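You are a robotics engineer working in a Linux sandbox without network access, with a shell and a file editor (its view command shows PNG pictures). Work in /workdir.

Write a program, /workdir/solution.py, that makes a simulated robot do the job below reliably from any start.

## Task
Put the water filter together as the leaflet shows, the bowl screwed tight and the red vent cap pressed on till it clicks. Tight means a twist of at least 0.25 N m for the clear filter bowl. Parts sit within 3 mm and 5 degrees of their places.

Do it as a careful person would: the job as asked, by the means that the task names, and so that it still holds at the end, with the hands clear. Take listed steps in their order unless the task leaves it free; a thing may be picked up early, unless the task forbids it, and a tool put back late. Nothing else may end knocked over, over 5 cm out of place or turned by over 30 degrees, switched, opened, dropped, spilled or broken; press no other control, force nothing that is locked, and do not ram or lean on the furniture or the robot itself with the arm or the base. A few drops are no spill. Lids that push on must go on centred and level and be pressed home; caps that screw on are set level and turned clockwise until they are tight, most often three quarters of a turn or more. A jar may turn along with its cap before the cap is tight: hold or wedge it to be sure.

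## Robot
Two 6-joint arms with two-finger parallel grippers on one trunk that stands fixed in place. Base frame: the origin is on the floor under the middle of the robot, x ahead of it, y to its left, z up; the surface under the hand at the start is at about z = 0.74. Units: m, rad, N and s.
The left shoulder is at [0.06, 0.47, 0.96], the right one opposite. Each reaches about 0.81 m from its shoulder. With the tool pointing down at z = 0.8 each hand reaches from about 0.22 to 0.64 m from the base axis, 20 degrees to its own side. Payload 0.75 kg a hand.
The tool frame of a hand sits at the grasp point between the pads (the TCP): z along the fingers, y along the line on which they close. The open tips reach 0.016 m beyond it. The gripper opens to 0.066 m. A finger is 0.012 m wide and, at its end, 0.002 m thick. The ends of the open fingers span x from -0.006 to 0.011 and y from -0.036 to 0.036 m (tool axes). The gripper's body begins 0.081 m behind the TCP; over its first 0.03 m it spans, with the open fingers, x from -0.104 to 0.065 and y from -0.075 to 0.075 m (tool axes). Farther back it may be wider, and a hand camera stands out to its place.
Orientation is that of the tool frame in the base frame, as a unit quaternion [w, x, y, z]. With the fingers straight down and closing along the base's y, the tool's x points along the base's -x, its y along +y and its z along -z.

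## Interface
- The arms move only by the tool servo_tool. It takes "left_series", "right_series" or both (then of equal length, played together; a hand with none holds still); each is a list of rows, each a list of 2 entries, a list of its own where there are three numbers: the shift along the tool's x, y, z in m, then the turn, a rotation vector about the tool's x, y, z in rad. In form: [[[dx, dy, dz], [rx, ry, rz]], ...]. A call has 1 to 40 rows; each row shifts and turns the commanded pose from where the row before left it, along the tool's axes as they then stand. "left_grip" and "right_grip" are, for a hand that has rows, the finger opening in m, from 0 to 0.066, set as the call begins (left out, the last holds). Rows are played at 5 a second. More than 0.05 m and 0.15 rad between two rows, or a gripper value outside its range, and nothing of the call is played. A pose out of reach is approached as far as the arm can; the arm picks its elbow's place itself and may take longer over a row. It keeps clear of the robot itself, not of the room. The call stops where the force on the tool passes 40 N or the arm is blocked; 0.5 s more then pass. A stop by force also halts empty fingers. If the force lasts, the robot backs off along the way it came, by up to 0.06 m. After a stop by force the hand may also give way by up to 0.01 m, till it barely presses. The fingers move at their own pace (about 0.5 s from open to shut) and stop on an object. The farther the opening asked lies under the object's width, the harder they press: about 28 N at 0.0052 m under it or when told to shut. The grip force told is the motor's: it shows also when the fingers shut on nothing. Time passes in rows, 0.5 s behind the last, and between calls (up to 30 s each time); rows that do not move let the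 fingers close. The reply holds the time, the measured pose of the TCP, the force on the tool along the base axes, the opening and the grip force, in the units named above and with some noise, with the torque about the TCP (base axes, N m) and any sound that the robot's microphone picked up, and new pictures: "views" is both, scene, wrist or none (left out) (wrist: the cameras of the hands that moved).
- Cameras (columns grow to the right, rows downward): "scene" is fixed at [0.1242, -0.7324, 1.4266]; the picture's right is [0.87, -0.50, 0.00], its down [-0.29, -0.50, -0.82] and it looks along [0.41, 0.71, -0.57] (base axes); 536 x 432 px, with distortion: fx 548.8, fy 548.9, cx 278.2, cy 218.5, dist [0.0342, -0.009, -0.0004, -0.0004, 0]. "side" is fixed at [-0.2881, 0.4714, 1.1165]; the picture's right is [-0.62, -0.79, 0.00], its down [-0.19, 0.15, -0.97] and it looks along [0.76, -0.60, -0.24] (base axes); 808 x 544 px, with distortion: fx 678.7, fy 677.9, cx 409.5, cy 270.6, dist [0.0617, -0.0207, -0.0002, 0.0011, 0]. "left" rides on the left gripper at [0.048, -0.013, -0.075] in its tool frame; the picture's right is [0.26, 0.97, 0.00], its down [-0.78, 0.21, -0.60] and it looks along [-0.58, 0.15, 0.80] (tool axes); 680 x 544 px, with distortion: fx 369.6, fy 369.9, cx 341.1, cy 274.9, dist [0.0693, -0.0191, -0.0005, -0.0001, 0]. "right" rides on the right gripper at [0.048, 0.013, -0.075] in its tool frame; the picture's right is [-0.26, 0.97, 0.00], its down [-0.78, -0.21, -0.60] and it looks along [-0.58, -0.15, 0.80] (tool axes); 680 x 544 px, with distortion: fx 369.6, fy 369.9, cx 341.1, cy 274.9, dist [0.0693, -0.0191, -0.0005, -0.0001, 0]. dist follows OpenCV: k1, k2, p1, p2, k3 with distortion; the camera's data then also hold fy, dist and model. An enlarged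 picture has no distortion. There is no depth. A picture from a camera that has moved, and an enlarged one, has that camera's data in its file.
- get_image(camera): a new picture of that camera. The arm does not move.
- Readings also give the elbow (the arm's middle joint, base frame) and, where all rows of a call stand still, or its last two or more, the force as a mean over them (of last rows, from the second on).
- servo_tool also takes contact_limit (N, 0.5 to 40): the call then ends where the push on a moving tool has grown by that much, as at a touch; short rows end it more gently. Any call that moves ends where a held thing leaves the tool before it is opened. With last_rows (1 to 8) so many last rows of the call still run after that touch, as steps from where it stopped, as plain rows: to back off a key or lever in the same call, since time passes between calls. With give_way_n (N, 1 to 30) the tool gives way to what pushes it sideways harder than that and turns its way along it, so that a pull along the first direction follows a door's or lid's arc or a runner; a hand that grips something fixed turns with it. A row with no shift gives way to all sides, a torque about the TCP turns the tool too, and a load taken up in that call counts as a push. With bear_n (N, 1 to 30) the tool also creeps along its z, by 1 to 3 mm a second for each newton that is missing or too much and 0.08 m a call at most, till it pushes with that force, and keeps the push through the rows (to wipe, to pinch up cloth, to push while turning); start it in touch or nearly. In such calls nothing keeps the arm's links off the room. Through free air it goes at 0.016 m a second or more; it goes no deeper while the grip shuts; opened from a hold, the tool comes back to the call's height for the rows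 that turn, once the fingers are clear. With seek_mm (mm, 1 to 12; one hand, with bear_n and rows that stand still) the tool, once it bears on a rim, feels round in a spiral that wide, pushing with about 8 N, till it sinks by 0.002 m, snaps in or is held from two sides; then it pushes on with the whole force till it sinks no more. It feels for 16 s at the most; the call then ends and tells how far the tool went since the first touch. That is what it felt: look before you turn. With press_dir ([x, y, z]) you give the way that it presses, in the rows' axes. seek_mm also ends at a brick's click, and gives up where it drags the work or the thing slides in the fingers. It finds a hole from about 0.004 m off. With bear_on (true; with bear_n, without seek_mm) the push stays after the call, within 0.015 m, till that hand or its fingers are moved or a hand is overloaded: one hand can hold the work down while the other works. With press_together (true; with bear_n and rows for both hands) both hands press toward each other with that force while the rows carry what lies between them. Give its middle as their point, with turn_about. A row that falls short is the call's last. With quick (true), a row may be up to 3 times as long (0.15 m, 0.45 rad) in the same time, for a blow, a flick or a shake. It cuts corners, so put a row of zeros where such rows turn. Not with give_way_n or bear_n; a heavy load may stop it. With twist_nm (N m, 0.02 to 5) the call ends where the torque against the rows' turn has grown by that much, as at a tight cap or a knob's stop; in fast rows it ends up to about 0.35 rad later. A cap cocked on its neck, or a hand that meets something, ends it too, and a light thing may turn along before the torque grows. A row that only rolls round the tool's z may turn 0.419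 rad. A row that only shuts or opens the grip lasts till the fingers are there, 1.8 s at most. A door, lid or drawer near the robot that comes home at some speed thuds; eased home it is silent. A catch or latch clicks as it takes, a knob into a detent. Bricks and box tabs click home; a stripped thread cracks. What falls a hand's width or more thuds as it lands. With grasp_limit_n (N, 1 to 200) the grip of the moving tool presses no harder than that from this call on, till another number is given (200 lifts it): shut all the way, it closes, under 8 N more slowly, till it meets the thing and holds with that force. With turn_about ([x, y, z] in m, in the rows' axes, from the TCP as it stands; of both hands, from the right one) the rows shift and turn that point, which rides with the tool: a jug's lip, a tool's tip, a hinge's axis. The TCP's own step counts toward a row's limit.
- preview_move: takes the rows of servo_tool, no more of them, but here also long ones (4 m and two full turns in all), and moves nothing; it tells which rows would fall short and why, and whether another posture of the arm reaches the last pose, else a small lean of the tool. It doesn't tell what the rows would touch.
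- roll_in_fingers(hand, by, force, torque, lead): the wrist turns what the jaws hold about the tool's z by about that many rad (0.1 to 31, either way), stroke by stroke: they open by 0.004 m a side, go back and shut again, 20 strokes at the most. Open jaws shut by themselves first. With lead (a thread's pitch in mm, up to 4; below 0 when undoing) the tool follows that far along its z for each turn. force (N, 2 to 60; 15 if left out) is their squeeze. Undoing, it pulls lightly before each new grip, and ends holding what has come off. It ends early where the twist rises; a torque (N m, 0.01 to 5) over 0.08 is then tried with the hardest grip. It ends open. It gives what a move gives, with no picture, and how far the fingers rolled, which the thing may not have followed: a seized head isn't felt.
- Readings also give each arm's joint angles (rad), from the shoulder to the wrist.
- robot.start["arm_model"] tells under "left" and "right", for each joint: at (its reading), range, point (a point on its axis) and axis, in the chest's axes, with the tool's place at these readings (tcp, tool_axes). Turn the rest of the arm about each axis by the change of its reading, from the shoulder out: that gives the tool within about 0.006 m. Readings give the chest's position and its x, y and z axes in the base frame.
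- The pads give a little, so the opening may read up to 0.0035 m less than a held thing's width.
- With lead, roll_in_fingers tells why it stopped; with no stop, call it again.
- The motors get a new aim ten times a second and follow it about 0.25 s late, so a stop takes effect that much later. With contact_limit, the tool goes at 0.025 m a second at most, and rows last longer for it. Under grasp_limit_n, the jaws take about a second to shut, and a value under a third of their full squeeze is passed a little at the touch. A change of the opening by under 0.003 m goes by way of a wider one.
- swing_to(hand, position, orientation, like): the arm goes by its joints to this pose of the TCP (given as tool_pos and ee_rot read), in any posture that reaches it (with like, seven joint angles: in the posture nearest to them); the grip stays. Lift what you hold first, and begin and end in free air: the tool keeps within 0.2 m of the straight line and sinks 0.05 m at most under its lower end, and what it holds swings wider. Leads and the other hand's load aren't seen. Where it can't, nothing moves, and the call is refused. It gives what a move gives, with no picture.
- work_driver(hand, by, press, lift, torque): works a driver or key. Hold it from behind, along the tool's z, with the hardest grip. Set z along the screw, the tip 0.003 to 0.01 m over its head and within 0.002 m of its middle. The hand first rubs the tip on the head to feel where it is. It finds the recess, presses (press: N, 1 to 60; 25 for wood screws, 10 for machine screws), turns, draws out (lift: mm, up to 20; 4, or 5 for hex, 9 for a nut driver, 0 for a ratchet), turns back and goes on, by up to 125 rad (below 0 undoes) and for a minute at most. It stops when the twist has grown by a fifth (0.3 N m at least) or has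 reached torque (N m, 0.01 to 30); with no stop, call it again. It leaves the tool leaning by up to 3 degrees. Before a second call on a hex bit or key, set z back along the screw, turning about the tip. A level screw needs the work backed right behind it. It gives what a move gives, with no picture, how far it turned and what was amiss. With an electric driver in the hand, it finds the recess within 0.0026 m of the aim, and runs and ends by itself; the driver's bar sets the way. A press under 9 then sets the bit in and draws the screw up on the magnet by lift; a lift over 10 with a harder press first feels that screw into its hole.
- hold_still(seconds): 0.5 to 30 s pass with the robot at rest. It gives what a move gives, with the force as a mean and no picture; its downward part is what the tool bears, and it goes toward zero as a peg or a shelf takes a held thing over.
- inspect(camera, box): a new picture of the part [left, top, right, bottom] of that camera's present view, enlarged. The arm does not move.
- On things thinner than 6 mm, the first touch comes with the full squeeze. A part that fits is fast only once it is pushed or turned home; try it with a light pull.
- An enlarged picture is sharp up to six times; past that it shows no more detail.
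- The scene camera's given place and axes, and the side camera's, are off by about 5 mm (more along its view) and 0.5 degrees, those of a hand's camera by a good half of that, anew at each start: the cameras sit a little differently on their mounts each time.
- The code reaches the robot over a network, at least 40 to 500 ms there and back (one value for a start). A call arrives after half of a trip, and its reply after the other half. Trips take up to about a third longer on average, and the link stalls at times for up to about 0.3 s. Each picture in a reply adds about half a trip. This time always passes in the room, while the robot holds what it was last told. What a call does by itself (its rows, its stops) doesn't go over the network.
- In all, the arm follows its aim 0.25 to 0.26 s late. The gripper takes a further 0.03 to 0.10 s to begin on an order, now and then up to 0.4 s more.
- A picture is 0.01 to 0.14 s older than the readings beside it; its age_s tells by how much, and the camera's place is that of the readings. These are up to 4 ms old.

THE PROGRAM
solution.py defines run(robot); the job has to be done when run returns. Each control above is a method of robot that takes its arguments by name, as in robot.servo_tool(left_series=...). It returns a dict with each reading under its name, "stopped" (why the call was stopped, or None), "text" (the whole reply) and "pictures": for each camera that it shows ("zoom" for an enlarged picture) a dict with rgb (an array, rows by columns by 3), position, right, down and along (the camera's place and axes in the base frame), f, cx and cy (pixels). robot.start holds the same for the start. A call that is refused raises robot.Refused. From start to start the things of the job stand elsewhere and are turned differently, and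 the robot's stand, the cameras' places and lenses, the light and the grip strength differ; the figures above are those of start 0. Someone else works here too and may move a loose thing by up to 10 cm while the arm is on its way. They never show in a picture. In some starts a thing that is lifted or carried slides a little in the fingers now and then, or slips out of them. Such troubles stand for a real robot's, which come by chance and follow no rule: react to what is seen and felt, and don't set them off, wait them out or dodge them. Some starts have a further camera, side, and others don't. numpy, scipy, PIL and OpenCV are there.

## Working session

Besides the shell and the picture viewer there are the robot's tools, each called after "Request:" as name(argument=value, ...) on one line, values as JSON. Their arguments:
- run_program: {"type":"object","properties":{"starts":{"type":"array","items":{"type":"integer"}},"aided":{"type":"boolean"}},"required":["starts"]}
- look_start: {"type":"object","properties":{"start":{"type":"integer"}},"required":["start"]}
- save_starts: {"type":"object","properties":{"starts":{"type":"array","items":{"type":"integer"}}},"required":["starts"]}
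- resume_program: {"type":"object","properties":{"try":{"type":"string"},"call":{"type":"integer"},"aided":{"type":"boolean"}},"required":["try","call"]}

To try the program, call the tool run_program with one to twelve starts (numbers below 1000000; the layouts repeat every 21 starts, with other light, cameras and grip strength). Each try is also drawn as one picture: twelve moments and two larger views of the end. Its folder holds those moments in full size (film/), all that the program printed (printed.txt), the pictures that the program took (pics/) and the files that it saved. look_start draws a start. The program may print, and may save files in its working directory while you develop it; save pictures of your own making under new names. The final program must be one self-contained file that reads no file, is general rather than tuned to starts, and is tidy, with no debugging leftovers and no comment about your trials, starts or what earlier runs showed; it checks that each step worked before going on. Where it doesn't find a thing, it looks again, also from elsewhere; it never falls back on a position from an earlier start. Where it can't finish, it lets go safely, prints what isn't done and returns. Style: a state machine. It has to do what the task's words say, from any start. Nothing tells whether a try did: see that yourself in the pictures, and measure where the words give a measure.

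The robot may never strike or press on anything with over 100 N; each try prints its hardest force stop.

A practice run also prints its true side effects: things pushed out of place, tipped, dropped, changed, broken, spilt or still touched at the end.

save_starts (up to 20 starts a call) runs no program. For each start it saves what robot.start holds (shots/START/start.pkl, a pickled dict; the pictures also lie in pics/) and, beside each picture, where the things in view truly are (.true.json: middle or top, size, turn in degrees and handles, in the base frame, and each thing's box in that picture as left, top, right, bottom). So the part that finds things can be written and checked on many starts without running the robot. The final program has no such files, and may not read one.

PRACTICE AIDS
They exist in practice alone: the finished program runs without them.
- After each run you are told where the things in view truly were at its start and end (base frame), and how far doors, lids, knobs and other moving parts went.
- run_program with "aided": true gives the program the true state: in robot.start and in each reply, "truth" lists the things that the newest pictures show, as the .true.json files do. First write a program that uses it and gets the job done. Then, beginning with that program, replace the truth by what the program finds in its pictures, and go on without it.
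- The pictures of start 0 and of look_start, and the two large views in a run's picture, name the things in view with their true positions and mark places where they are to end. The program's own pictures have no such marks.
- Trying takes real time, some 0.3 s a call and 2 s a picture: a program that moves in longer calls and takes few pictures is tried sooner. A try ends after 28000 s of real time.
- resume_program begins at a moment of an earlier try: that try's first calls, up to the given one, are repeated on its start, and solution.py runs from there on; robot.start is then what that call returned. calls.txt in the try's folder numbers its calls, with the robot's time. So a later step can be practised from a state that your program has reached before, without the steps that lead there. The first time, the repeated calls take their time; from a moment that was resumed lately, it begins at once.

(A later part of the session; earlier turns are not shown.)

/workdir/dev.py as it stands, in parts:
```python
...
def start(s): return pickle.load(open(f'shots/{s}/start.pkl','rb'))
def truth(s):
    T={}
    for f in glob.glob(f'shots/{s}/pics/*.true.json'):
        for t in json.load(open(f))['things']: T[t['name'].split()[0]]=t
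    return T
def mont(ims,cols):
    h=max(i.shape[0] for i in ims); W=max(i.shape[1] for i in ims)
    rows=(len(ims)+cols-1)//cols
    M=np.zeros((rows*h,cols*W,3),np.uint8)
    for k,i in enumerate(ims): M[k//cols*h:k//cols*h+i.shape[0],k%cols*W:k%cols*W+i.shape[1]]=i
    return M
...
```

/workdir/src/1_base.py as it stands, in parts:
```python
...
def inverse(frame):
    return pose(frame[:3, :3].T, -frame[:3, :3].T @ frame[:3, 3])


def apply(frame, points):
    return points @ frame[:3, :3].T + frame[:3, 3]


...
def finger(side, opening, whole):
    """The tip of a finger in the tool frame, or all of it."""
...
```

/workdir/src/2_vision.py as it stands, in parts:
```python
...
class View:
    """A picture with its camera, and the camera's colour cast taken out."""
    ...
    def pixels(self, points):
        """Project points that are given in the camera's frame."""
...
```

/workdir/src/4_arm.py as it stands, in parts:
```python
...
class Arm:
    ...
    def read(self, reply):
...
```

```bash
cd /workdir; cat src/4_arm.py; cat dev.py; cat t9.py
```

```text
# ---------------------------------------------------------------- the arms

def about_y(angle):
    c, s = np.cos(angle), np.sin(angle)
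    return np.array([[c, 0, s], [0, 1, 0], [-s, 0, c]])


def about_z(angle):
    c, s = np.cos(angle), np.sin(angle)
    return np.array([[c, -s, 0], [s, c, 0], [0, 0, 1]])


def leaning(azimuth, lean):
    """The tool's orientation with level jaws, leaning from straight down toward an azimuth."""
    return about_z(azimuth) @ about_y(np.pi - lean)


class Arm:
    """Kinematics and motion of one arm, in the terms of its own readings.

    The joints are waist, shoulder, elbow, forearm roll, wrist pitch and tool roll.
    """

    REAL_JOINTS = [0, 1, 3, 4, 5, 6]
    LEVERS = np.array([0.6, 0.6, 0.45, 0.12, 0.2, 0.08])

    def __init__(self, robot, hand):
        self.robot, self.hand = robot, hand
        model = robot.start["arm_model"][hand]
        self.side = 1 if hand == "left" else -1
        self.signs = np.array([-self.side, 1, 1, -self.side, 1, -self.side])
        points = np.array(model["point"]) + robot.start["chest position"]
        self.shoulder = points[1]
        upper = points[3] - points[1]
        self.lengths = norm(upper), norm(points[5] - points[3]), norm(np.subtract(model["tcp"], model["point"][5]))
        self.crook = np.arccos(unit(upper)[2]) * np.sign(upper[:2] @ (points[5] - points[1])[:2]) - model["at"][1]
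        self.limits = np.sort(np.array(model["range"])[self.REAL_JOINTS] * self.signs[:, None], axis=1)
        self.lag = np.array([[-0.003, -0.018, -0.007, -0.003, -0.008, -0.003], [0.003, 0.005, 0.008, 0.003, 0.002, 0.003]])
        self.read(robot.start)
        self.command = self.tool
        self.direction = np.zeros(6, int)
        self.camera_poses = []

    def read(self, reply):
        w, x, y, z = reply[self.hand + "_ee_rot"]
        self.tool = pose(Rotation.from_quat([x, y, z, w]).as_matrix(), reply[self.hand + "_tool_pos"])
        self.opening = reply[self.hand + "_opening"]
        self.squeeze = reply[self.hand + "_grip_force"]
        self.force = np.array(reply[self.hand + "_force"])
        self.torque = np.array(reply[self.hand + "_wrist_torque"])
        self.joints = self.refine(np.array(reply[self.hand + "_joint angles"])[self.REAL_JOINTS] * self.signs, self.tool)

    def note_camera(self, view):
        """Average where the hand's camera is read to be in the tool frame."""
        self.camera_poses.append(inverse(self.tool) @ view.read_pose)
        mean = np.mean(self.camera_poses, axis=0)
        u, _, vt = np.linalg.svd(mean[:3, :3])
        self.camera = pose(u @ vt, mean[:3, 3])

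    def chain(self, joints):
        """The tool's pose, and a point on each joint's axis with its direction."""
        waist = about_z(joints[0])
        elbow = self.shoulder + self.lengths[0] * (waist @ about_y(joints[1] + self.crook))[:, 2]
        forearm = waist @ about_y(joints[1] + joints[2]) @ about_z(joints[3])
        wrist = elbow + self.lengths[1] * forearm[:, 2]
        tool = forearm @ about_y(joints[4]) @ about_z(joints[5])
        points = np.array([self.shoulder, self.shoulder, elbow, wrist, wrist, wrist])
        axes = np.array([UP, waist[:, 1], waist[:, 1], forearm[:, 2], forearm[:, 1], tool[:, 2]])
        return pose(tool, wrist + self.lengths[2] * tool[:, 2]), points, axes

    def jacobian(self, joints):
        tool, points, axes = self.chain(joints)
        return tool, np.vstack([np.cross(axes, tool[:3, 3] - points).T, axes.T])

    def refine(self, joints, goal):
        """Joint angles close to the given ones that put the tool at the goal."""
        weight = np.array([1, 1, 1, 0.2, 0.2, 0.2])
        for _ in range(4):
            tool, jacobian = self.jacobian(joints)
            error = weight * np.append(goal[:3, 3] - tool[:3, 3], turn_vector(goal[:3, :3] @ tool[:3, :3].T))
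            jacobian = jacobian * weight[:, None]
            joints = joints + np.linalg.solve(jacobian.T @ jacobian + 2e-4 * np.eye(6), jacobian.T @ error)
        return joints

    def stretch(self, goal):
        """How far the wrist is from the shoulder, as a share of the arm's length."""
        return norm(goal[:3, 3] - self.lengths[2] * goal[:3, 2] - self.shoulder) / sum(self.lengths[:2])

    def solve(self, goal, near=None):
        """Joint angles for a tool pose; of the two wrist postures, the one nearer to the given angles."""
        upper, fore, hand = self.lengths
        reach = goal[:3, 3] - hand * goal[:3, 2] - self.shoulder
        distance = np.clip(norm(reach), 0.05, upper + fore - 1e-4)
        waist = np.arctan2(reach[1], reach[0])
        slant = np.arctan2(norm(reach[:2]), reach[2])
        first = slant - np.arccos((upper ** 2 + distance ** 2 - fore ** 2) / (2 * upper * distance))
        second = slant + np.arccos(np.clip((fore ** 2 + distance ** 2 - upper ** 2) / (2 * fore * distance), -1, 1))
        wrist = (about_z(waist) @ about_y(second)).T @ goal[:3, :3]
        options = []
        for sign in (1, -1):
            roll = np.arctan2(sign * wrist[1, 2], sign * wrist[0, 2])
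            pitch = sign * np.arccos(np.clip(wrist[2, 2], -1, 1))
            rest = (about_z(roll) @ about_y(pitch)).T @ wrist
            shoulder = first - self.crook
            options.append(np.array([waist, shoulder, second - shoulder, roll, pitch, np.arctan2(rest[1, 0], rest[0, 0])]))
        near = np.zeros(6) if near is None else near
        return min(options, key=lambda q: np.abs(q - near)[[3, 5]].sum() + 10 * (self.margin(q) < 0))

    def margin(self, joints):
        return float(min((joints - self.limits[:, 0]).min(), (self.limits[:, 1] - joints).min()))

    def path(self, first, last, step):
        """Joint angles along which the grasp point goes straight and the wrist turns evenly."""
        start, end = self.chain(first)[0], self.chain(last)[0]
        count = max(norm(end[:3, 3] - start[:3, 3]) / step, np.abs(last - first).max() / min(8 * step, 0.16),
                    norm(turn_vector(start[:3, :3].T @ end[:3, :3])) / min(6 * step, 0.11), 1)
        path = []
        for share in np.linspace(0, 1, int(np.ceil(count)) + 1)[1:]:
            joints = first + share * (last - first)
            for _ in range(3):
                tool, jacobian = self.jacobian(joints)
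                error = start[:3, 3] + share * (end[:3, 3] - start[:3, 3]) - tool[:3, 3]
                joints[:3] += np.linalg.solve(jacobian[:3, :3].T @ jacobian[:3, :3] + 1e-3 * np.eye(3), jacobian[:3, :3].T @ error)
            path.append(joints)
        return path

    def play(self, commands, **options):
        """Send tool poses as rows. Returns the last reply; fell_short tells if they were not all played."""
        rows, poses = [], []
        current = self.command
        for target in commands:
            step = inverse(current) @ target
            vector = turn_vector(step[:3, :3])
            count = int(max(norm(step[:3, 3]) / 0.045, norm(vector) / 0.14)) + 1
            shift = (target[:3, 3] - current[:3, 3]) / count
            for _ in range(count):
                rows.append([(current[:3, :3].T @ shift).tolist(), (vector / count).tolist()])
                current = pose(current[:3, :3] @ turn(vector / count), current[:3, 3] + shift)
                poses.append(current)
        for first in range(0, len(rows), 40):
            reply = self.robot.servo_tool(**{self.hand + "_series": rows[first:first + 40]}, **options)
            self.read(reply)
            self.command = poses[:first + 40][-1]
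            self.fell_short = bool(reply["stopped"]) or "out of reach" in reply["text"]
            if self.fell_short:
                self.command = self.tool
                break
        return reply

    def follow(self, path, **options):
        """Move along joint angles, leading each joint by what its friction holds it back."""
        before, commands = self.joints, []
        start = before
        for joints in path:
            moving = np.abs(joints - before) * self.LEVERS > 0.15 * MM
            self.direction = np.where(moving, joints > before, self.direction).astype(int)
            before = np.where(moving, joints, before)
            aim = joints + self.lag[self.direction, np.arange(6)]
            commands.append(self.chain(aim)[0])
        reply = self.play(commands + commands[-1:], **options)
        self.aim, self.moved = aim, np.abs(path[-1] - start) * self.LEVERS > 0.15 * MM
        return reply

    def learn(self):
        """After a move through free air, note how far each joint stayed behind its aim."""
        if not self.fell_short:
            index = self.direction, np.arange(6)
            behind = np.clip(self.aim - self.joints, -0.06, 0.06)
            self.lag[index] += 0.75 * self.moved * (behind - self.lag[index])

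    def grip(self, opening, **options):
        return self.play([self.command] * 2, **{self.hand + "_grip": opening}, **options)
import json,pickle,glob,cv2,numpy as np
np.set_printoptions(precision=4,suppress=True,linewidth=170)
def loadpic(path):
    p=json.load(open(path[:-4]+'.json'))
    p={k:(np.array(v) if isinstance(v,list) else v) for k,v in p.items()}
    p['rgb']=cv2.imread(path)[:,:,::-1].copy()
    return p
def start(s): return pickle.load(open(f'shots/{s}/start.pkl','rb'))
def truth(s):
    T={}
    for f in glob.glob(f'shots/{s}/pics/*.true.json'):
        for t in json.load(open(f))['things']: T[t['name'].split()[0]]=t
    return T
def mont(ims,cols):
    h=max(i.shape[0] for i in ims); W=max(i.shape[1] for i in ims)
    rows=(len(ims)+cols-1)//cols
    M=np.zeros((rows*h,cols*W,3),np.uint8)
    for k,i in enumerate(ims): M[k//cols*h:k//cols*h+i.shape[0],k%cols*W:k%cols*W+i.shape[1]]=i
    return M
from scipy.spatial.transform import Rotation as Rot
def Rq(q): return Rot.from_quat([q[1],q[2],q[3],q[0]]).as_matrix()
def fk(m,q,jac=False):
    R=np.eye(3); t=np.zeros(3); ax=[];pt=[]
    for i in range(7):
        if i==2: continue
        a=np.array(m['axis'][i]); a=a/np.linalg.norm(a); p=np.array(m['point'][i])
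        ax.append(R@a); pt.append(R@p+t)
        Ri=Rot.from_rotvec(a*(q[i]-m['at'][i])).as_matrix(); t=R@(p-Ri@p)+t; R=R@Ri
    P=R@np.array(m['tcp'])+t; Rt=R@np.array(m['tool_axes']).T
    J=np.array([np.r_[np.cross(a,P-p),a] for a,p in zip(ax,pt)]).T
    return (P+[0,0,.96],Rt,J) if jac else (P+[0,0,.96],Rt)
def ik(m,p,R,q):
    q=np.array(q,float); I=[0,1,3,4,5,6]
    for _ in range(30):
        P,Rt,J=fk(m,q,True); e=np.r_[p-P,Rot.from_matrix(R@Rt.T).as_rotvec()]
        q[I]+=np.linalg.solve(J.T@J+1e-7*np.eye(6),J.T@e)
    return q
from dev import *
import sys,time
exec(''.join(open(f).read() for f in sorted(glob.glob('src/[1-4]_*.py'))))
class R: pass
KEY=dict(ring='black',yellow='yellow',green='green',bowl='clear',cap='red')
for s in map(int,sys.argv[1:]):
    t0=time.time(); r=R(); r.start=start(s); arms={h:Arm(r,h) for h in HANDS}; sc=Scene(arms); T=truth(s)
    V={c:View(c,p) for c,p in r.start['pictures'].items()}; ok=''
    for h in HANDS: arms[h].note_camera(V[h]); ok+=str(int(sc.observe_fingers(V[h])))
    vs=[V[c] for c in ('scene','left','right')]
    find_leaflet(sc,vs); L=sc.pose_of('leaflet'); out='leaf %.3f %.3f %.0f'%(*apply(L,np.array([.0965,0,0]))[:2],np.arctan2(L[1,0],L[0,0])/DEG-90)
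    for n in ('head',)+PARTS:
        if find_upright(sc,vs,n): out+=' '+n+''.join(str(int(sc.observe(v,n))) for v in vs)
        else: out+=' '+n+'---'
    if 'head' in sc.anchors: H=sc.pose_of('head'); out+=' H %.3f %.3f %.0f'%(H[0,3],H[1,3],np.arctan2(H[1,0],H[0,0])/DEG)
    print(s,ok,out,'err',' '.join('%.0f'%(1e3*norm(sc.pose_of(n)[:2,3]-T[KEY[n]]['centre'][:2])) if n in sc.anchors else '-' for n in PARTS),'%.1fs'%(time.time()-t0),flush=True)
```

```bash
cd /workdir; cat solution.py; cat runs/005_start1/calls.txt | head -30; ls runs/005_start1 runs/005_start1/pics | head -60; python3 -c "
from dev import *
s=start(0); print(s['text']); print(s.keys()); print(truth(0))"
```

```text
import numpy as np, pickle
from scipy.spatial.transform import Rotation as Rot
def Rq(q): return Rot.from_quat([q[1],q[2],q[3],q[0]]).as_matrix()
def tool(a,p):
    a,p=np.radians([a,p]); z=np.array([np.sin(p)*np.cos(a),np.sin(p)*np.sin(a),-np.cos(p)]); y=np.array([-np.sin(a),np.cos(a),0]); return np.c_[np.cross(y,z),y,z]
LOG=[]
class A:
    def __init__(s,robot,h):
        s.r=robot; s.h=h; s.p=np.array(robot.start[h+'_tool_pos']); s.R=Rq(robot.start[h+'_ee_rot'])
    def go(s,p,R,v=.025,still=1,tag='',**kw):
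        rv=Rot.from_matrix(s.R.T@R).as_rotvec(); n=max(1,int(np.ceil(max(np.linalg.norm(p-s.p)/v,np.linalg.norm(rv)/.12))))
        rows=[]; Rc=s.R
        for i in range(n):
            rows.append([(Rc.T@(p-s.p)/n).tolist(),(rv/n).tolist()]); Rc=Rc@Rot.from_rotvec(rv/n).as_matrix()
        rows+=[[[0,0,0],[0,0,0]]]*still
        r=s.r.servo_tool(**{s.h+'_series':rows},**kw); s.p=np.array(p); s.R=R
        m=np.array(r[s.h+'_tool_pos']); e=Rot.from_matrix(Rq(r[s.h+'_ee_rot'])@R.T).as_rotvec()
        print(tag,r['clock'],r['stopped'],'err mm',np.round((m-p)*1e3,1),'deg',np.round(np.degrees(e),1),r[s.h+'_force'],r[s.h+'_wrist_torque'])
        LOG.append({k:v for k,v in r.items() if k!='pictures'}|{'pics':list(r['pictures']),'cmd':(p,R),'hand':s.h})
        return r

def zoom(robot,a,r,P,half):
    p=r['pictures'][a.h]; d=np.array(P)-p['position']; z=d@p['along']; u=p['cx']+p['f']*d@p['right']/z+OFF[a.h][0]; v=p['cy']+p['f']*d@p['down']/z+OFF[a.h][1]; w=half*p['f']/z
    b=[int(max(0,u-w*1.25)),int(max(0,v-w)),int(min(680,u+w*1.25)),int(min(544,v+w))]
    try: robot.inspect(camera=a.h,box=b)
    except robot.Refused as e: print(e)
OFF={'right':(8,6),'left':(-8,8)}
def run(robot):
    H=np.array([.52,-.05,0])
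    a=A(robot,'right'); p0,R0=a.p.copy(),a.R.copy()
    def look(P,az,p,back,z,zs=()):
        r=a.go(np.array([P[0]-back*np.cos(np.radians(az)),P[1]-back*np.sin(np.radians(az)),z]),tool(az,p),views='wrist',tag=f'{az} {p} {back} {z}')
        if 'out of reach' in r['text']: print([l for l in r['text'].split('\n') if 'reach' in l]); a.p=np.array(r[a.h+'_tool_pos']); a.R=Rq(r[a.h+'_ee_rot'])
        for zz,half in zs: zoom(robot,a,r,[P[0],P[1],zz],half)
    look(H,42,10,.12,.95)
    look(H,42,25,.06,.86,[(.77,.07)])
    look(H,42,35,.045,.83,[(.78,.035),(.87,.015)])
    look(H,42,40,.03,.885,[(.87,.015)])
    look(H,20,20,.14,.95)
    look(H,0,20,.10,.88,[(.77,.07)])
    look(H,0,0,.16,.98)
    look(H,70,0,.16,.98)
    look(H,80,25,.10,.92)
    look(H,90,20,.08,.88,[(.77,.07)])
    look(H,42,0,.2,1.0)
    B=[.584,-.244]
    look(B,25,0,.14,.98)
    look(B,25,20,.08,.90,[(.85,.03),(.75,.04)])
    look(B,25,25,.08,.82,[(.85,.03),(.75,.04)])
    look(B,25,0,.14,.98)
    Y=[.362,-.223]
    look(Y,40,0,.05,.90)
    look(Y,40,0,.01,.82,[(.77,.04)])
    look(Y,40,0,.05,.90)
    G=[.425,-.067]
    look(G,48,0,.05,.90)
    look(G,48,10,.02,.79,[(.744,.035)])
    look(G,48,0,.05,.90)
    a.go(p0+[-.03,-.15,0],R0)
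    a=A(robot,'left')
    look(H,-50,10,.22,.98)
    look(H,-50,25,.12,.92)
    look(H,-50,40,.045,.85,[(.78,.04)])
    look(H,-50,10,.22,.98)
    look(H,-15,10,.2,.98)
    look(H,-80,10,.22,.98)
    C=[.516,.242]
    look(C,-27,0,.1,.95)
    look(C,-27,25,.01,.78,[(.748,.015)])
    look(C,-27,0,.1,.95)
    C=[.48,.314]
    look(C,-20,15,.02,.80,[(.756,.035)])
    look(C,-20,0,.1,.95)
    pickle.dump(LOG,open('log.pkl','wb'))
1 2.8 s servo_tool
2 5.2 s servo_tool
3 5.8 s inspect
4 7.5 s servo_tool
5 8.2 s inspect
6 8.8 s inspect
7 10.8 s servo_tool
8 11.4 s inspect
9 13.9 s servo_tool
10 16.1 s servo_tool
11 16.7 s inspect
12 19.1 s servo_tool
13 22.6 s servo_tool
14 24.8 s servo_tool
15 26.5 s servo_tool
16 27.2 s inspect
17 30.1 s servo_tool
18 32.7 s servo_tool
19 34.8 s servo_tool
20 35.5 s inspect
21 36.1 s inspect
22 38.2 s servo_tool
23 38.9 s inspect
24 39.5 s inspect
25 42.3 s servo_tool
26 45.0 s servo_tool
27 47.2 s servo_tool
28 47.8 s inspect
29 49.9 s servo_tool
30 52.7 s servo_tool
runs/005_start1:
calls.txt
film
film.png
log.pkl
pics
printed.txt
solution.py

runs/005_start1/pics:
000_left.json
000_left.png
000_right.json
000_right.png
000_scene.json
000_scene.png
000_side.json
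000_side.png
001_right.json
001_right.png
002_right.json
002_right.png
004_zoom.json
004_zoom.png
005_right.json
005_right.png
006_zoom.json
006_zoom.png
007_zoom.json
007_zoom.png
008_right.json
008_right.png
010_zoom.json
010_zoom.png
011_right.json
011_right.png
012_right.json
012_right.png
014_zoom.json
014_zoom.png
015_right.json
015_right.png
016_right.json
016_right.png
018_right.json
018_right.png
019_right.json
019_right.png
020_zoom.json
020_zoom.png
021_right.json
021_right.png
023_right.json
023_right.png
024_right.json
024_right.png
025_zoom.json
025_zoom.png
027_zoom.json
027_zoom.png
clock: 0.0
left_tool_pos: [0.2727, 0.0953, 1.098]
left_ee_rot: [-0.004, 0.002, 1.0, 0.007]
left_force: [0.5, -0.7, -0.4]
left_wrist_torque: [-0.03, 0.02, 0.01]
left_opening: 0.0661
left_grip_force: 0.0
left_joint angles: [1.054, 0.284, 0.0, 1.061, 0.0, 1.812, 1.049]
left_elbow: [0.1297, 0.3471, 1.231]
right_tool_pos: [0.3166, -0.1566, 1.0582]
right_ee_rot: [-0.003, -0.002, 1.0, -0.005]
right_force: [0.3, -0.9, 0.1]
right_wrist_torque: [0.0, 0.02, 0.02]
right_opening: 0.0661
right_grip_force: 0.1
right_joint angles: [0.885, 0.164, 0.0, 1.367, -0.002, 1.623, 0.881]
right_elbow: [0.128, -0.3858, 1.2458]
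chest position: [0.0001, 0.0, 0.9599]
chest axes: [[1.0, 0.0, 0.0], [0.0, 1.0, 0.0], [0.0, 0.0, 1.0]]
dict_keys(['stopped', 'text', 'clock', 'left_tool_pos', 'left_ee_rot', 'left_force', 'left_wrist_torque', 'left_opening', 'left_grip_force', 'left_joint angles', 'left_elbow', 'right_tool_pos', 'right_ee_rot', 'right_force', 'right_wrist_torque', 'right_opening', 'right_grip_force', 'right_joint angles', 'right_elbow', 'chest position', 'chest axes', 'pictures', 'arm_model'])
{'black': {'name': 'black seal ring', 'centre': [0.51, 0.029, 0.744], 'size': [0.059, 0.059, 0.008], 'yaw': -79.0, 'tilt': 0, 'foot_top_z': [0.74, 0.748], 'box': [251, 225, 295, 264]}, 'yellow': {'name': 'yellow softener cartridge', 'centre': [0.313, -0.025, 0.764], 'size': [0.044, 0.044, 0.048], 'yaw': 174.0, 'tilt': 0, 'foot_top_z': [0.74, 0.788], 'box': [202, 50, 261, 112]}, 'green': {'name': 'green carbon cartridge', 'centre': [0.345, 0.261, 0.756], 'size': [0.044, 0.044, 0.032], 'yaw': -19.0, 'tilt': 0, 'foot_top_z': [0.74, 0.772], 'box': [463, 147, 511, 195]}, 'clear': {'name': 'clear filter bowl', 'centre': [0.502, -0.361, 0.799], 'size': [0.059, 0.059, 0.119], 'yaw': -62.0, 'tilt': 0, 'foot_top_z': [0.74, 0.859]}, 'red': {'name': 'red vent cap', 'centre': [0.317, 0.095, 0.748], 'size': [0.018, 0.018, 0.017], 'yaw': -83.0, 'tilt': 0, 'foot_top_z': [0.74, 0.757], 'box': [342, 100, 359, 121]}}
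```

View /workdir/start0/pics/000_scene.png

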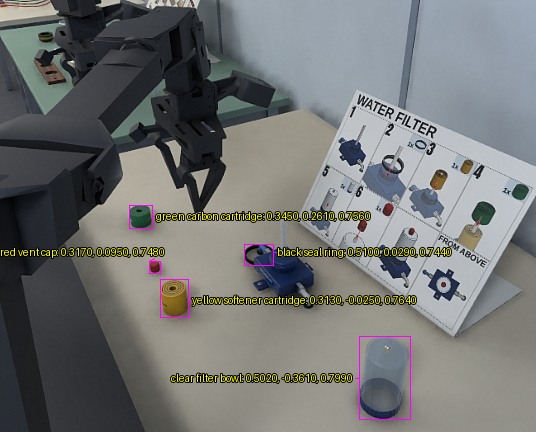

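View /workdir/start0/pics/000_side.png

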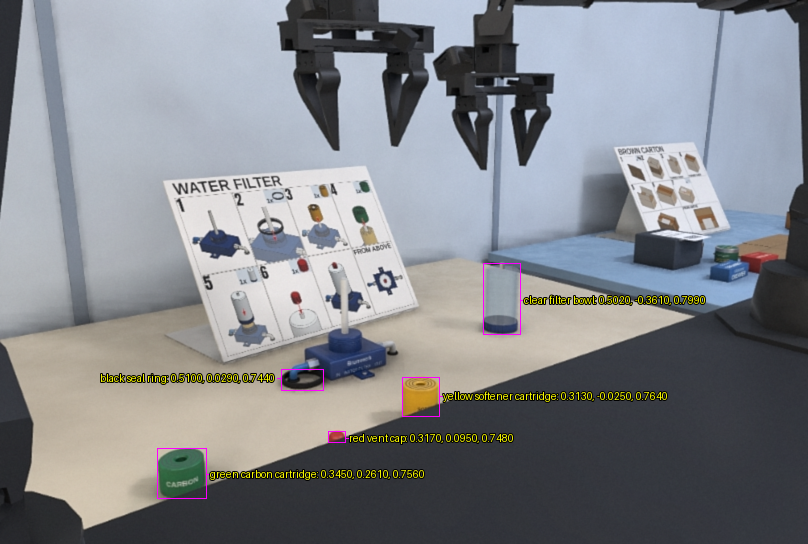

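```bash
cd /workdir; export OMP_NUM_THREADS=1; (python3 t9.py $(seq 0 10) > tmp/a.txt &  python3 t9.py $(seq 11 20) > tmp/b.txt; wait); cat tmp/a.txt tmp/b.txt; python3 -c "
from dev import *
for s in range(21):
    T=truth(s); print(s,' '.join('%s(%.2f,%.2f)'%(k[:3],*T[k]['centre'][:2]) for k in ('black','yellow','green','clear','red','leaflet') if k in T), T['leaflet']['yaw'] if 'leaflet' in T else '')
s=start(0); print(s['arm_model']['right'])
"
```

```text
0 11 leaf 0.766 -0.115 -81 head101 ring110 yellow111 green110 bowl101 cap110 H 0.523 -0.042 0 err 8 6 7 7 6 9.3s
1 11 leaf 0.758 -0.082 -95 head101 ring111 yellow101 green110 bowl101 cap110 H 0.514 -0.052 -0 err 6 7 5 7 6 6.9s
2 11 leaf 0.722 -0.088 -85 head101 ring110 yellow101 green111 bowl111 cap111 H 0.524 -0.052 0 err 4 4 3 4 3 7.8s
3 11 leaf 0.795 -0.078 -97 head101 ring101 yellow111 green110 bowl--- cap110 H 0.518 -0.049 -0 err 3 3 2 - 2 5.5s
4 11 leaf 0.813 0.101 -75 head101 ring101 yellow111 green110 bowl101 cap100 H 0.569 -0.001 -0 err 2 2 3 2 4 6.9s
5 11 leaf 0.737 -0.159 -98 head111 ring110 yellow101 green110 bowl101 cap110 H 0.518 -0.048 0 err 3 2 4 1 4 6.8s
6 11 leaf 0.797 0.010 -96 head101 ring111 yellow101 green101 bowl101 cap110 H 0.569 -0.100 -0 err 1 2 2 3 1 6.2s
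7 11 leaf 0.768 0.087 -71 head101 ring110 yellow101 green110 bowl111 cap100 H 0.517 -0.049 0 err 5 2 6 4 5 8.0s
8 11 leaf 0.784 -0.012 -91 head100 ring010 yellow111 green111 bowl101 cap110 H 0.520 0.003 0 err 4 4 4 3 3 7.2s
9 11 leaf 0.816 0.017 -92 head101 ring110 yellow101 green110 bowl101 cap110 H 0.565 0.047 -1 err 4 7 5 7 5 7.9s
10 11 leaf 0.777 -0.008 -95 head101 ring101 yellow110 green111 bowl111 cap010 H 0.518 -0.007 0 err 8 7 7 8 7 8.2s
11 11 leaf 0.690 -0.060 -98 head110 ring111 yellow101 green101 bowl101 cap110 H 0.518 0.050 -2 err 3 2 2 2 1 8.6s
12 11 leaf 0.783 -0.015 -99 head110 ring111 yellow101 green110 bowl101 cap101 H 0.521 0.050 0 err 0 2 1 2 1 9.2s
13 11 leaf 0.765 0.094 -90 head100 ring010 yellow111 green110 bowl101 cap100 H 0.521 0.147 -0 err 2 4 3 4 3 5.6s
14 11 leaf 0.676 -0.130 -98 head101 ring011 yellow110 green110 bowl101 cap110 H 0.519 -0.056 -0 err 5 5 4 6 4 5.7s
15 11 leaf 0.763 -0.022 -85 head101 ring101 yellow101 green111 bowl111 cap110 H 0.522 -0.050 0 err 2 3 2 2 1 7.9s
16 11 leaf 0.751 0.003 -100 head101 ring110 yellow101 green111 bowl111 cap110 H 0.518 0.057 1 err 7 4 5 4 6 7.4s
17 11 leaf 0.749 -0.088 -111 head110 ring001 yellow101 green110 bowl001 cap110 H 0.520 -0.055 0 err 6 4 1 8 2 6.7s
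18 11 leaf 0.671 -0.428 -149 head101 ring100 yellow101 green100 bowl101 cap101 H 0.476 -0.263 -44 err 1 2 2 3 2 6.6s
19 11 leaf 0.792 0.031 -101 head110 ring111 yellow111 green110 bowl101 cap110 H 0.524 0.051 0 err 3 5 5 5 5 8.9s
20 11 leaf 0.703 0.138 -91 head001 ring010 yellow101 green111 bowl101 cap110 H 0.523 0.049 -0 err 2 4 2 2 4 7.8s
0 bla(0.51,0.03) yel(0.31,-0.03) gre(0.34,0.26) cle(0.50,-0.36) red(0.32,0.10) 
1 bla(0.42,-0.07) yel(0.36,-0.22) gre(0.48,0.31) cle(0.58,-0.24) red(0.52,0.24) 
2 bla(0.53,0.05) yel(0.46,-0.24) gre(0.44,0.08) cle(0.43,-0.04) red(0.38,0.08) 
3 bla(0.49,-0.26) yel(0.34,0.00) gre(0.46,0.04) cle(0.56,-0.14) red(0.56,0.14) 
4 bla(0.50,-0.18) yel(0.40,0.06) gre(0.37,0.26) cle(0.48,-0.28) red(0.45,0.33) 
5 bla(0.41,0.06) yel(0.42,-0.22) gre(0.62,0.15) cle(0.51,-0.31) red(0.46,0.24) 
6 bla(0.47,0.04) yel(0.48,-0.20) gre(0.61,-0.23) cle(0.55,-0.32) red(0.51,0.25) 
7 bla(0.45,0.20) yel(0.36,-0.13) gre(0.53,0.31) cle(0.43,-0.01) red(0.49,0.08) 
8 bla(0.42,0.20) yel(0.45,-0.06) gre(0.36,-0.01) cle(0.34,-0.22) red(0.56,0.15) 
9 bla(0.47,0.27) yel(0.46,-0.11) gre(0.49,0.14) cle(0.56,-0.16) red(0.64,0.32) 
10 bla(0.59,-0.14) yel(0.55,0.19) gre(0.42,0.17) cle(0.45,0.04) red(0.48,0.16) 
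11 bla(0.43,0.18) yel(0.32,-0.12) gre(0.47,-0.08) cle(0.38,-0.02) red(0.52,0.26) lea(0.69,-0.05) -97.0
12 bla(0.33,0.10) yel(0.38,-0.21) gre(0.58,0.20) cle(0.52,-0.17) red(0.42,-0.01) 
13 bla(0.42,0.24) yel(0.45,0.02) gre(0.55,0.32) cle(0.58,-0.17) red(0.61,0.10) 
14 bla(0.36,-0.04) yel(0.47,0.09) gre(0.68,0.18) cle(0.40,-0.27) red(0.47,0.29) 
15 bla(0.57,-0.16) yel(0.41,-0.29) gre(0.44,0.01) cle(0.47,-0.19) red(0.49,0.23) 
16 bla(0.46,0.33) yel(0.43,-0.11) gre(0.47,0.16) cle(0.43,0.07) red(0.50,0.23) 
17 bla(0.49,-0.24) yel(0.49,-0.12) gre(0.54,0.27) cle(0.59,-0.37) red(0.48,0.08) lea(0.73,-0.07) -111.0
18 bla(0.41,0.04) yel(0.32,-0.18) gre(0.51,-0.13) cle(0.39,-0.37) red(0.48,-0.33) 
19 bla(0.31,0.01) yel(0.35,-0.16) gre(0.60,0.15) cle(0.52,-0.17) red(0.62,0.29) 
20 bla(0.36,0.28) yel(0.51,-0.13) gre(0.35,0.11) cle(0.32,-0.17) red(0.55,0.29) lea(0.69,0.14) -89.0
{'at': [0.88575, 0.16476, 0.0, 1.36624, -0.00122, 1.62368, 0.88139], 'range': [[-3.05433, 3.05433], [-1.81514, 1.22173], [0.0, 0.0], [0.03491, 3.10669], [-3.05433, 3.05433], [-1.8326, 2.19911], [-3.05433, 3.05433]], 'point': [[0.06, -0.47, -0.048], [0.06, -0.47, 0.0], [0.06, -0.47, 0.0], [0.1283, -0.3864, 0.2862], [0.2547, -0.2317, 0.2942], [0.318, -0.1543, 0.2981], [0.3172, -0.1554, 0.1934]], 'axis': [[0.0, 0.0, 1.0], [-0.7744, 0.6327, 0.0], [0.0, 0.0, 0.0], [-0.7744, 0.6327, 0.0], [0.6322, 0.7738, 0.0399], [-0.7744, 0.6328, -0.0013], [-0.0072, -0.0108, -0.9999]], 'slides': [False, False, False, False, False, False, False], 'tcp': [0.3166, -0.1565, 0.0984], 'tool_axes': [[-1.0, -0.0034, 0.0065], [-0.0035, 0.9999, -0.0108], [-0.0064, -0.0108, -0.9999]]}
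```

```bash
cd /workdir; export OMP_NUM_THREADS=1; cat > t10.py <<'E'
from dev import *
exec(''.join(open(f).read() for f in sorted(glob.glob('src/[1-4]_*.py'))))
class R: pass
def box(x,y,z): return MM*np.array([[a,b,c] for a in x for b in y for c in z],float)
B=[box((-20,20),(-52,52),(-100,-81)),box((25,66),(-36,36),(-112,-72)),box((-104,-58),(-24,24),(-140,-90)),box((-58,-20),(-14,14),(-140,-110)),box((-32,32),(-32,32),(-200,-100))]
ims=[]
for run,n,cam in (('shots/0',0,'scene'),('shots/0',0,'side'),('shots/3',3,'scene'),('shots/7',7,'scene')):
    r=R(); r.start=start(n); arms={h:Arm(r,h) for h in HANDS}
    if cam not in r.start['pictures']: continue
    v=View(cam,r.start['pictures'][cam]); im=cv2.resize(v.rgb,None,fx=3,fy=3,interpolation=cv2.INTER_CUBIC); im=(255*(im.clip(0,255)/255)**0.55).astype(np.uint8)
    for h in HANDS:
        for P in B+[finger(s,.066,True) for s in (-1,1)]:
            px=v.pixels(apply(inverse(v.read_pose)@arms[h].tool,P))*3+1
            cv2.polylines(im,[cv2.convexHull(px.astype(np.int32))],True,(255,60,60) if h=='left' else (60,255,60),1)
    c=v.pixels(apply(inverse(v.read_pose)@arms['left'].tool,np.array([0,0,-.07])))*3
    x0=int(np.clip(c[0]-(300 if cam=='side' else 350),0,im.shape[1]-900)); y0=int(np.clip(c[1]-300,0,im.shape[0]-600))
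    ims.append(im[y0:y0+600,x0:x0+900])
cv2.imwrite('tmp/a.png',mont(ims,2)[:,:,::-1])
E
python3 t10.py
```

```text
(no output)
```

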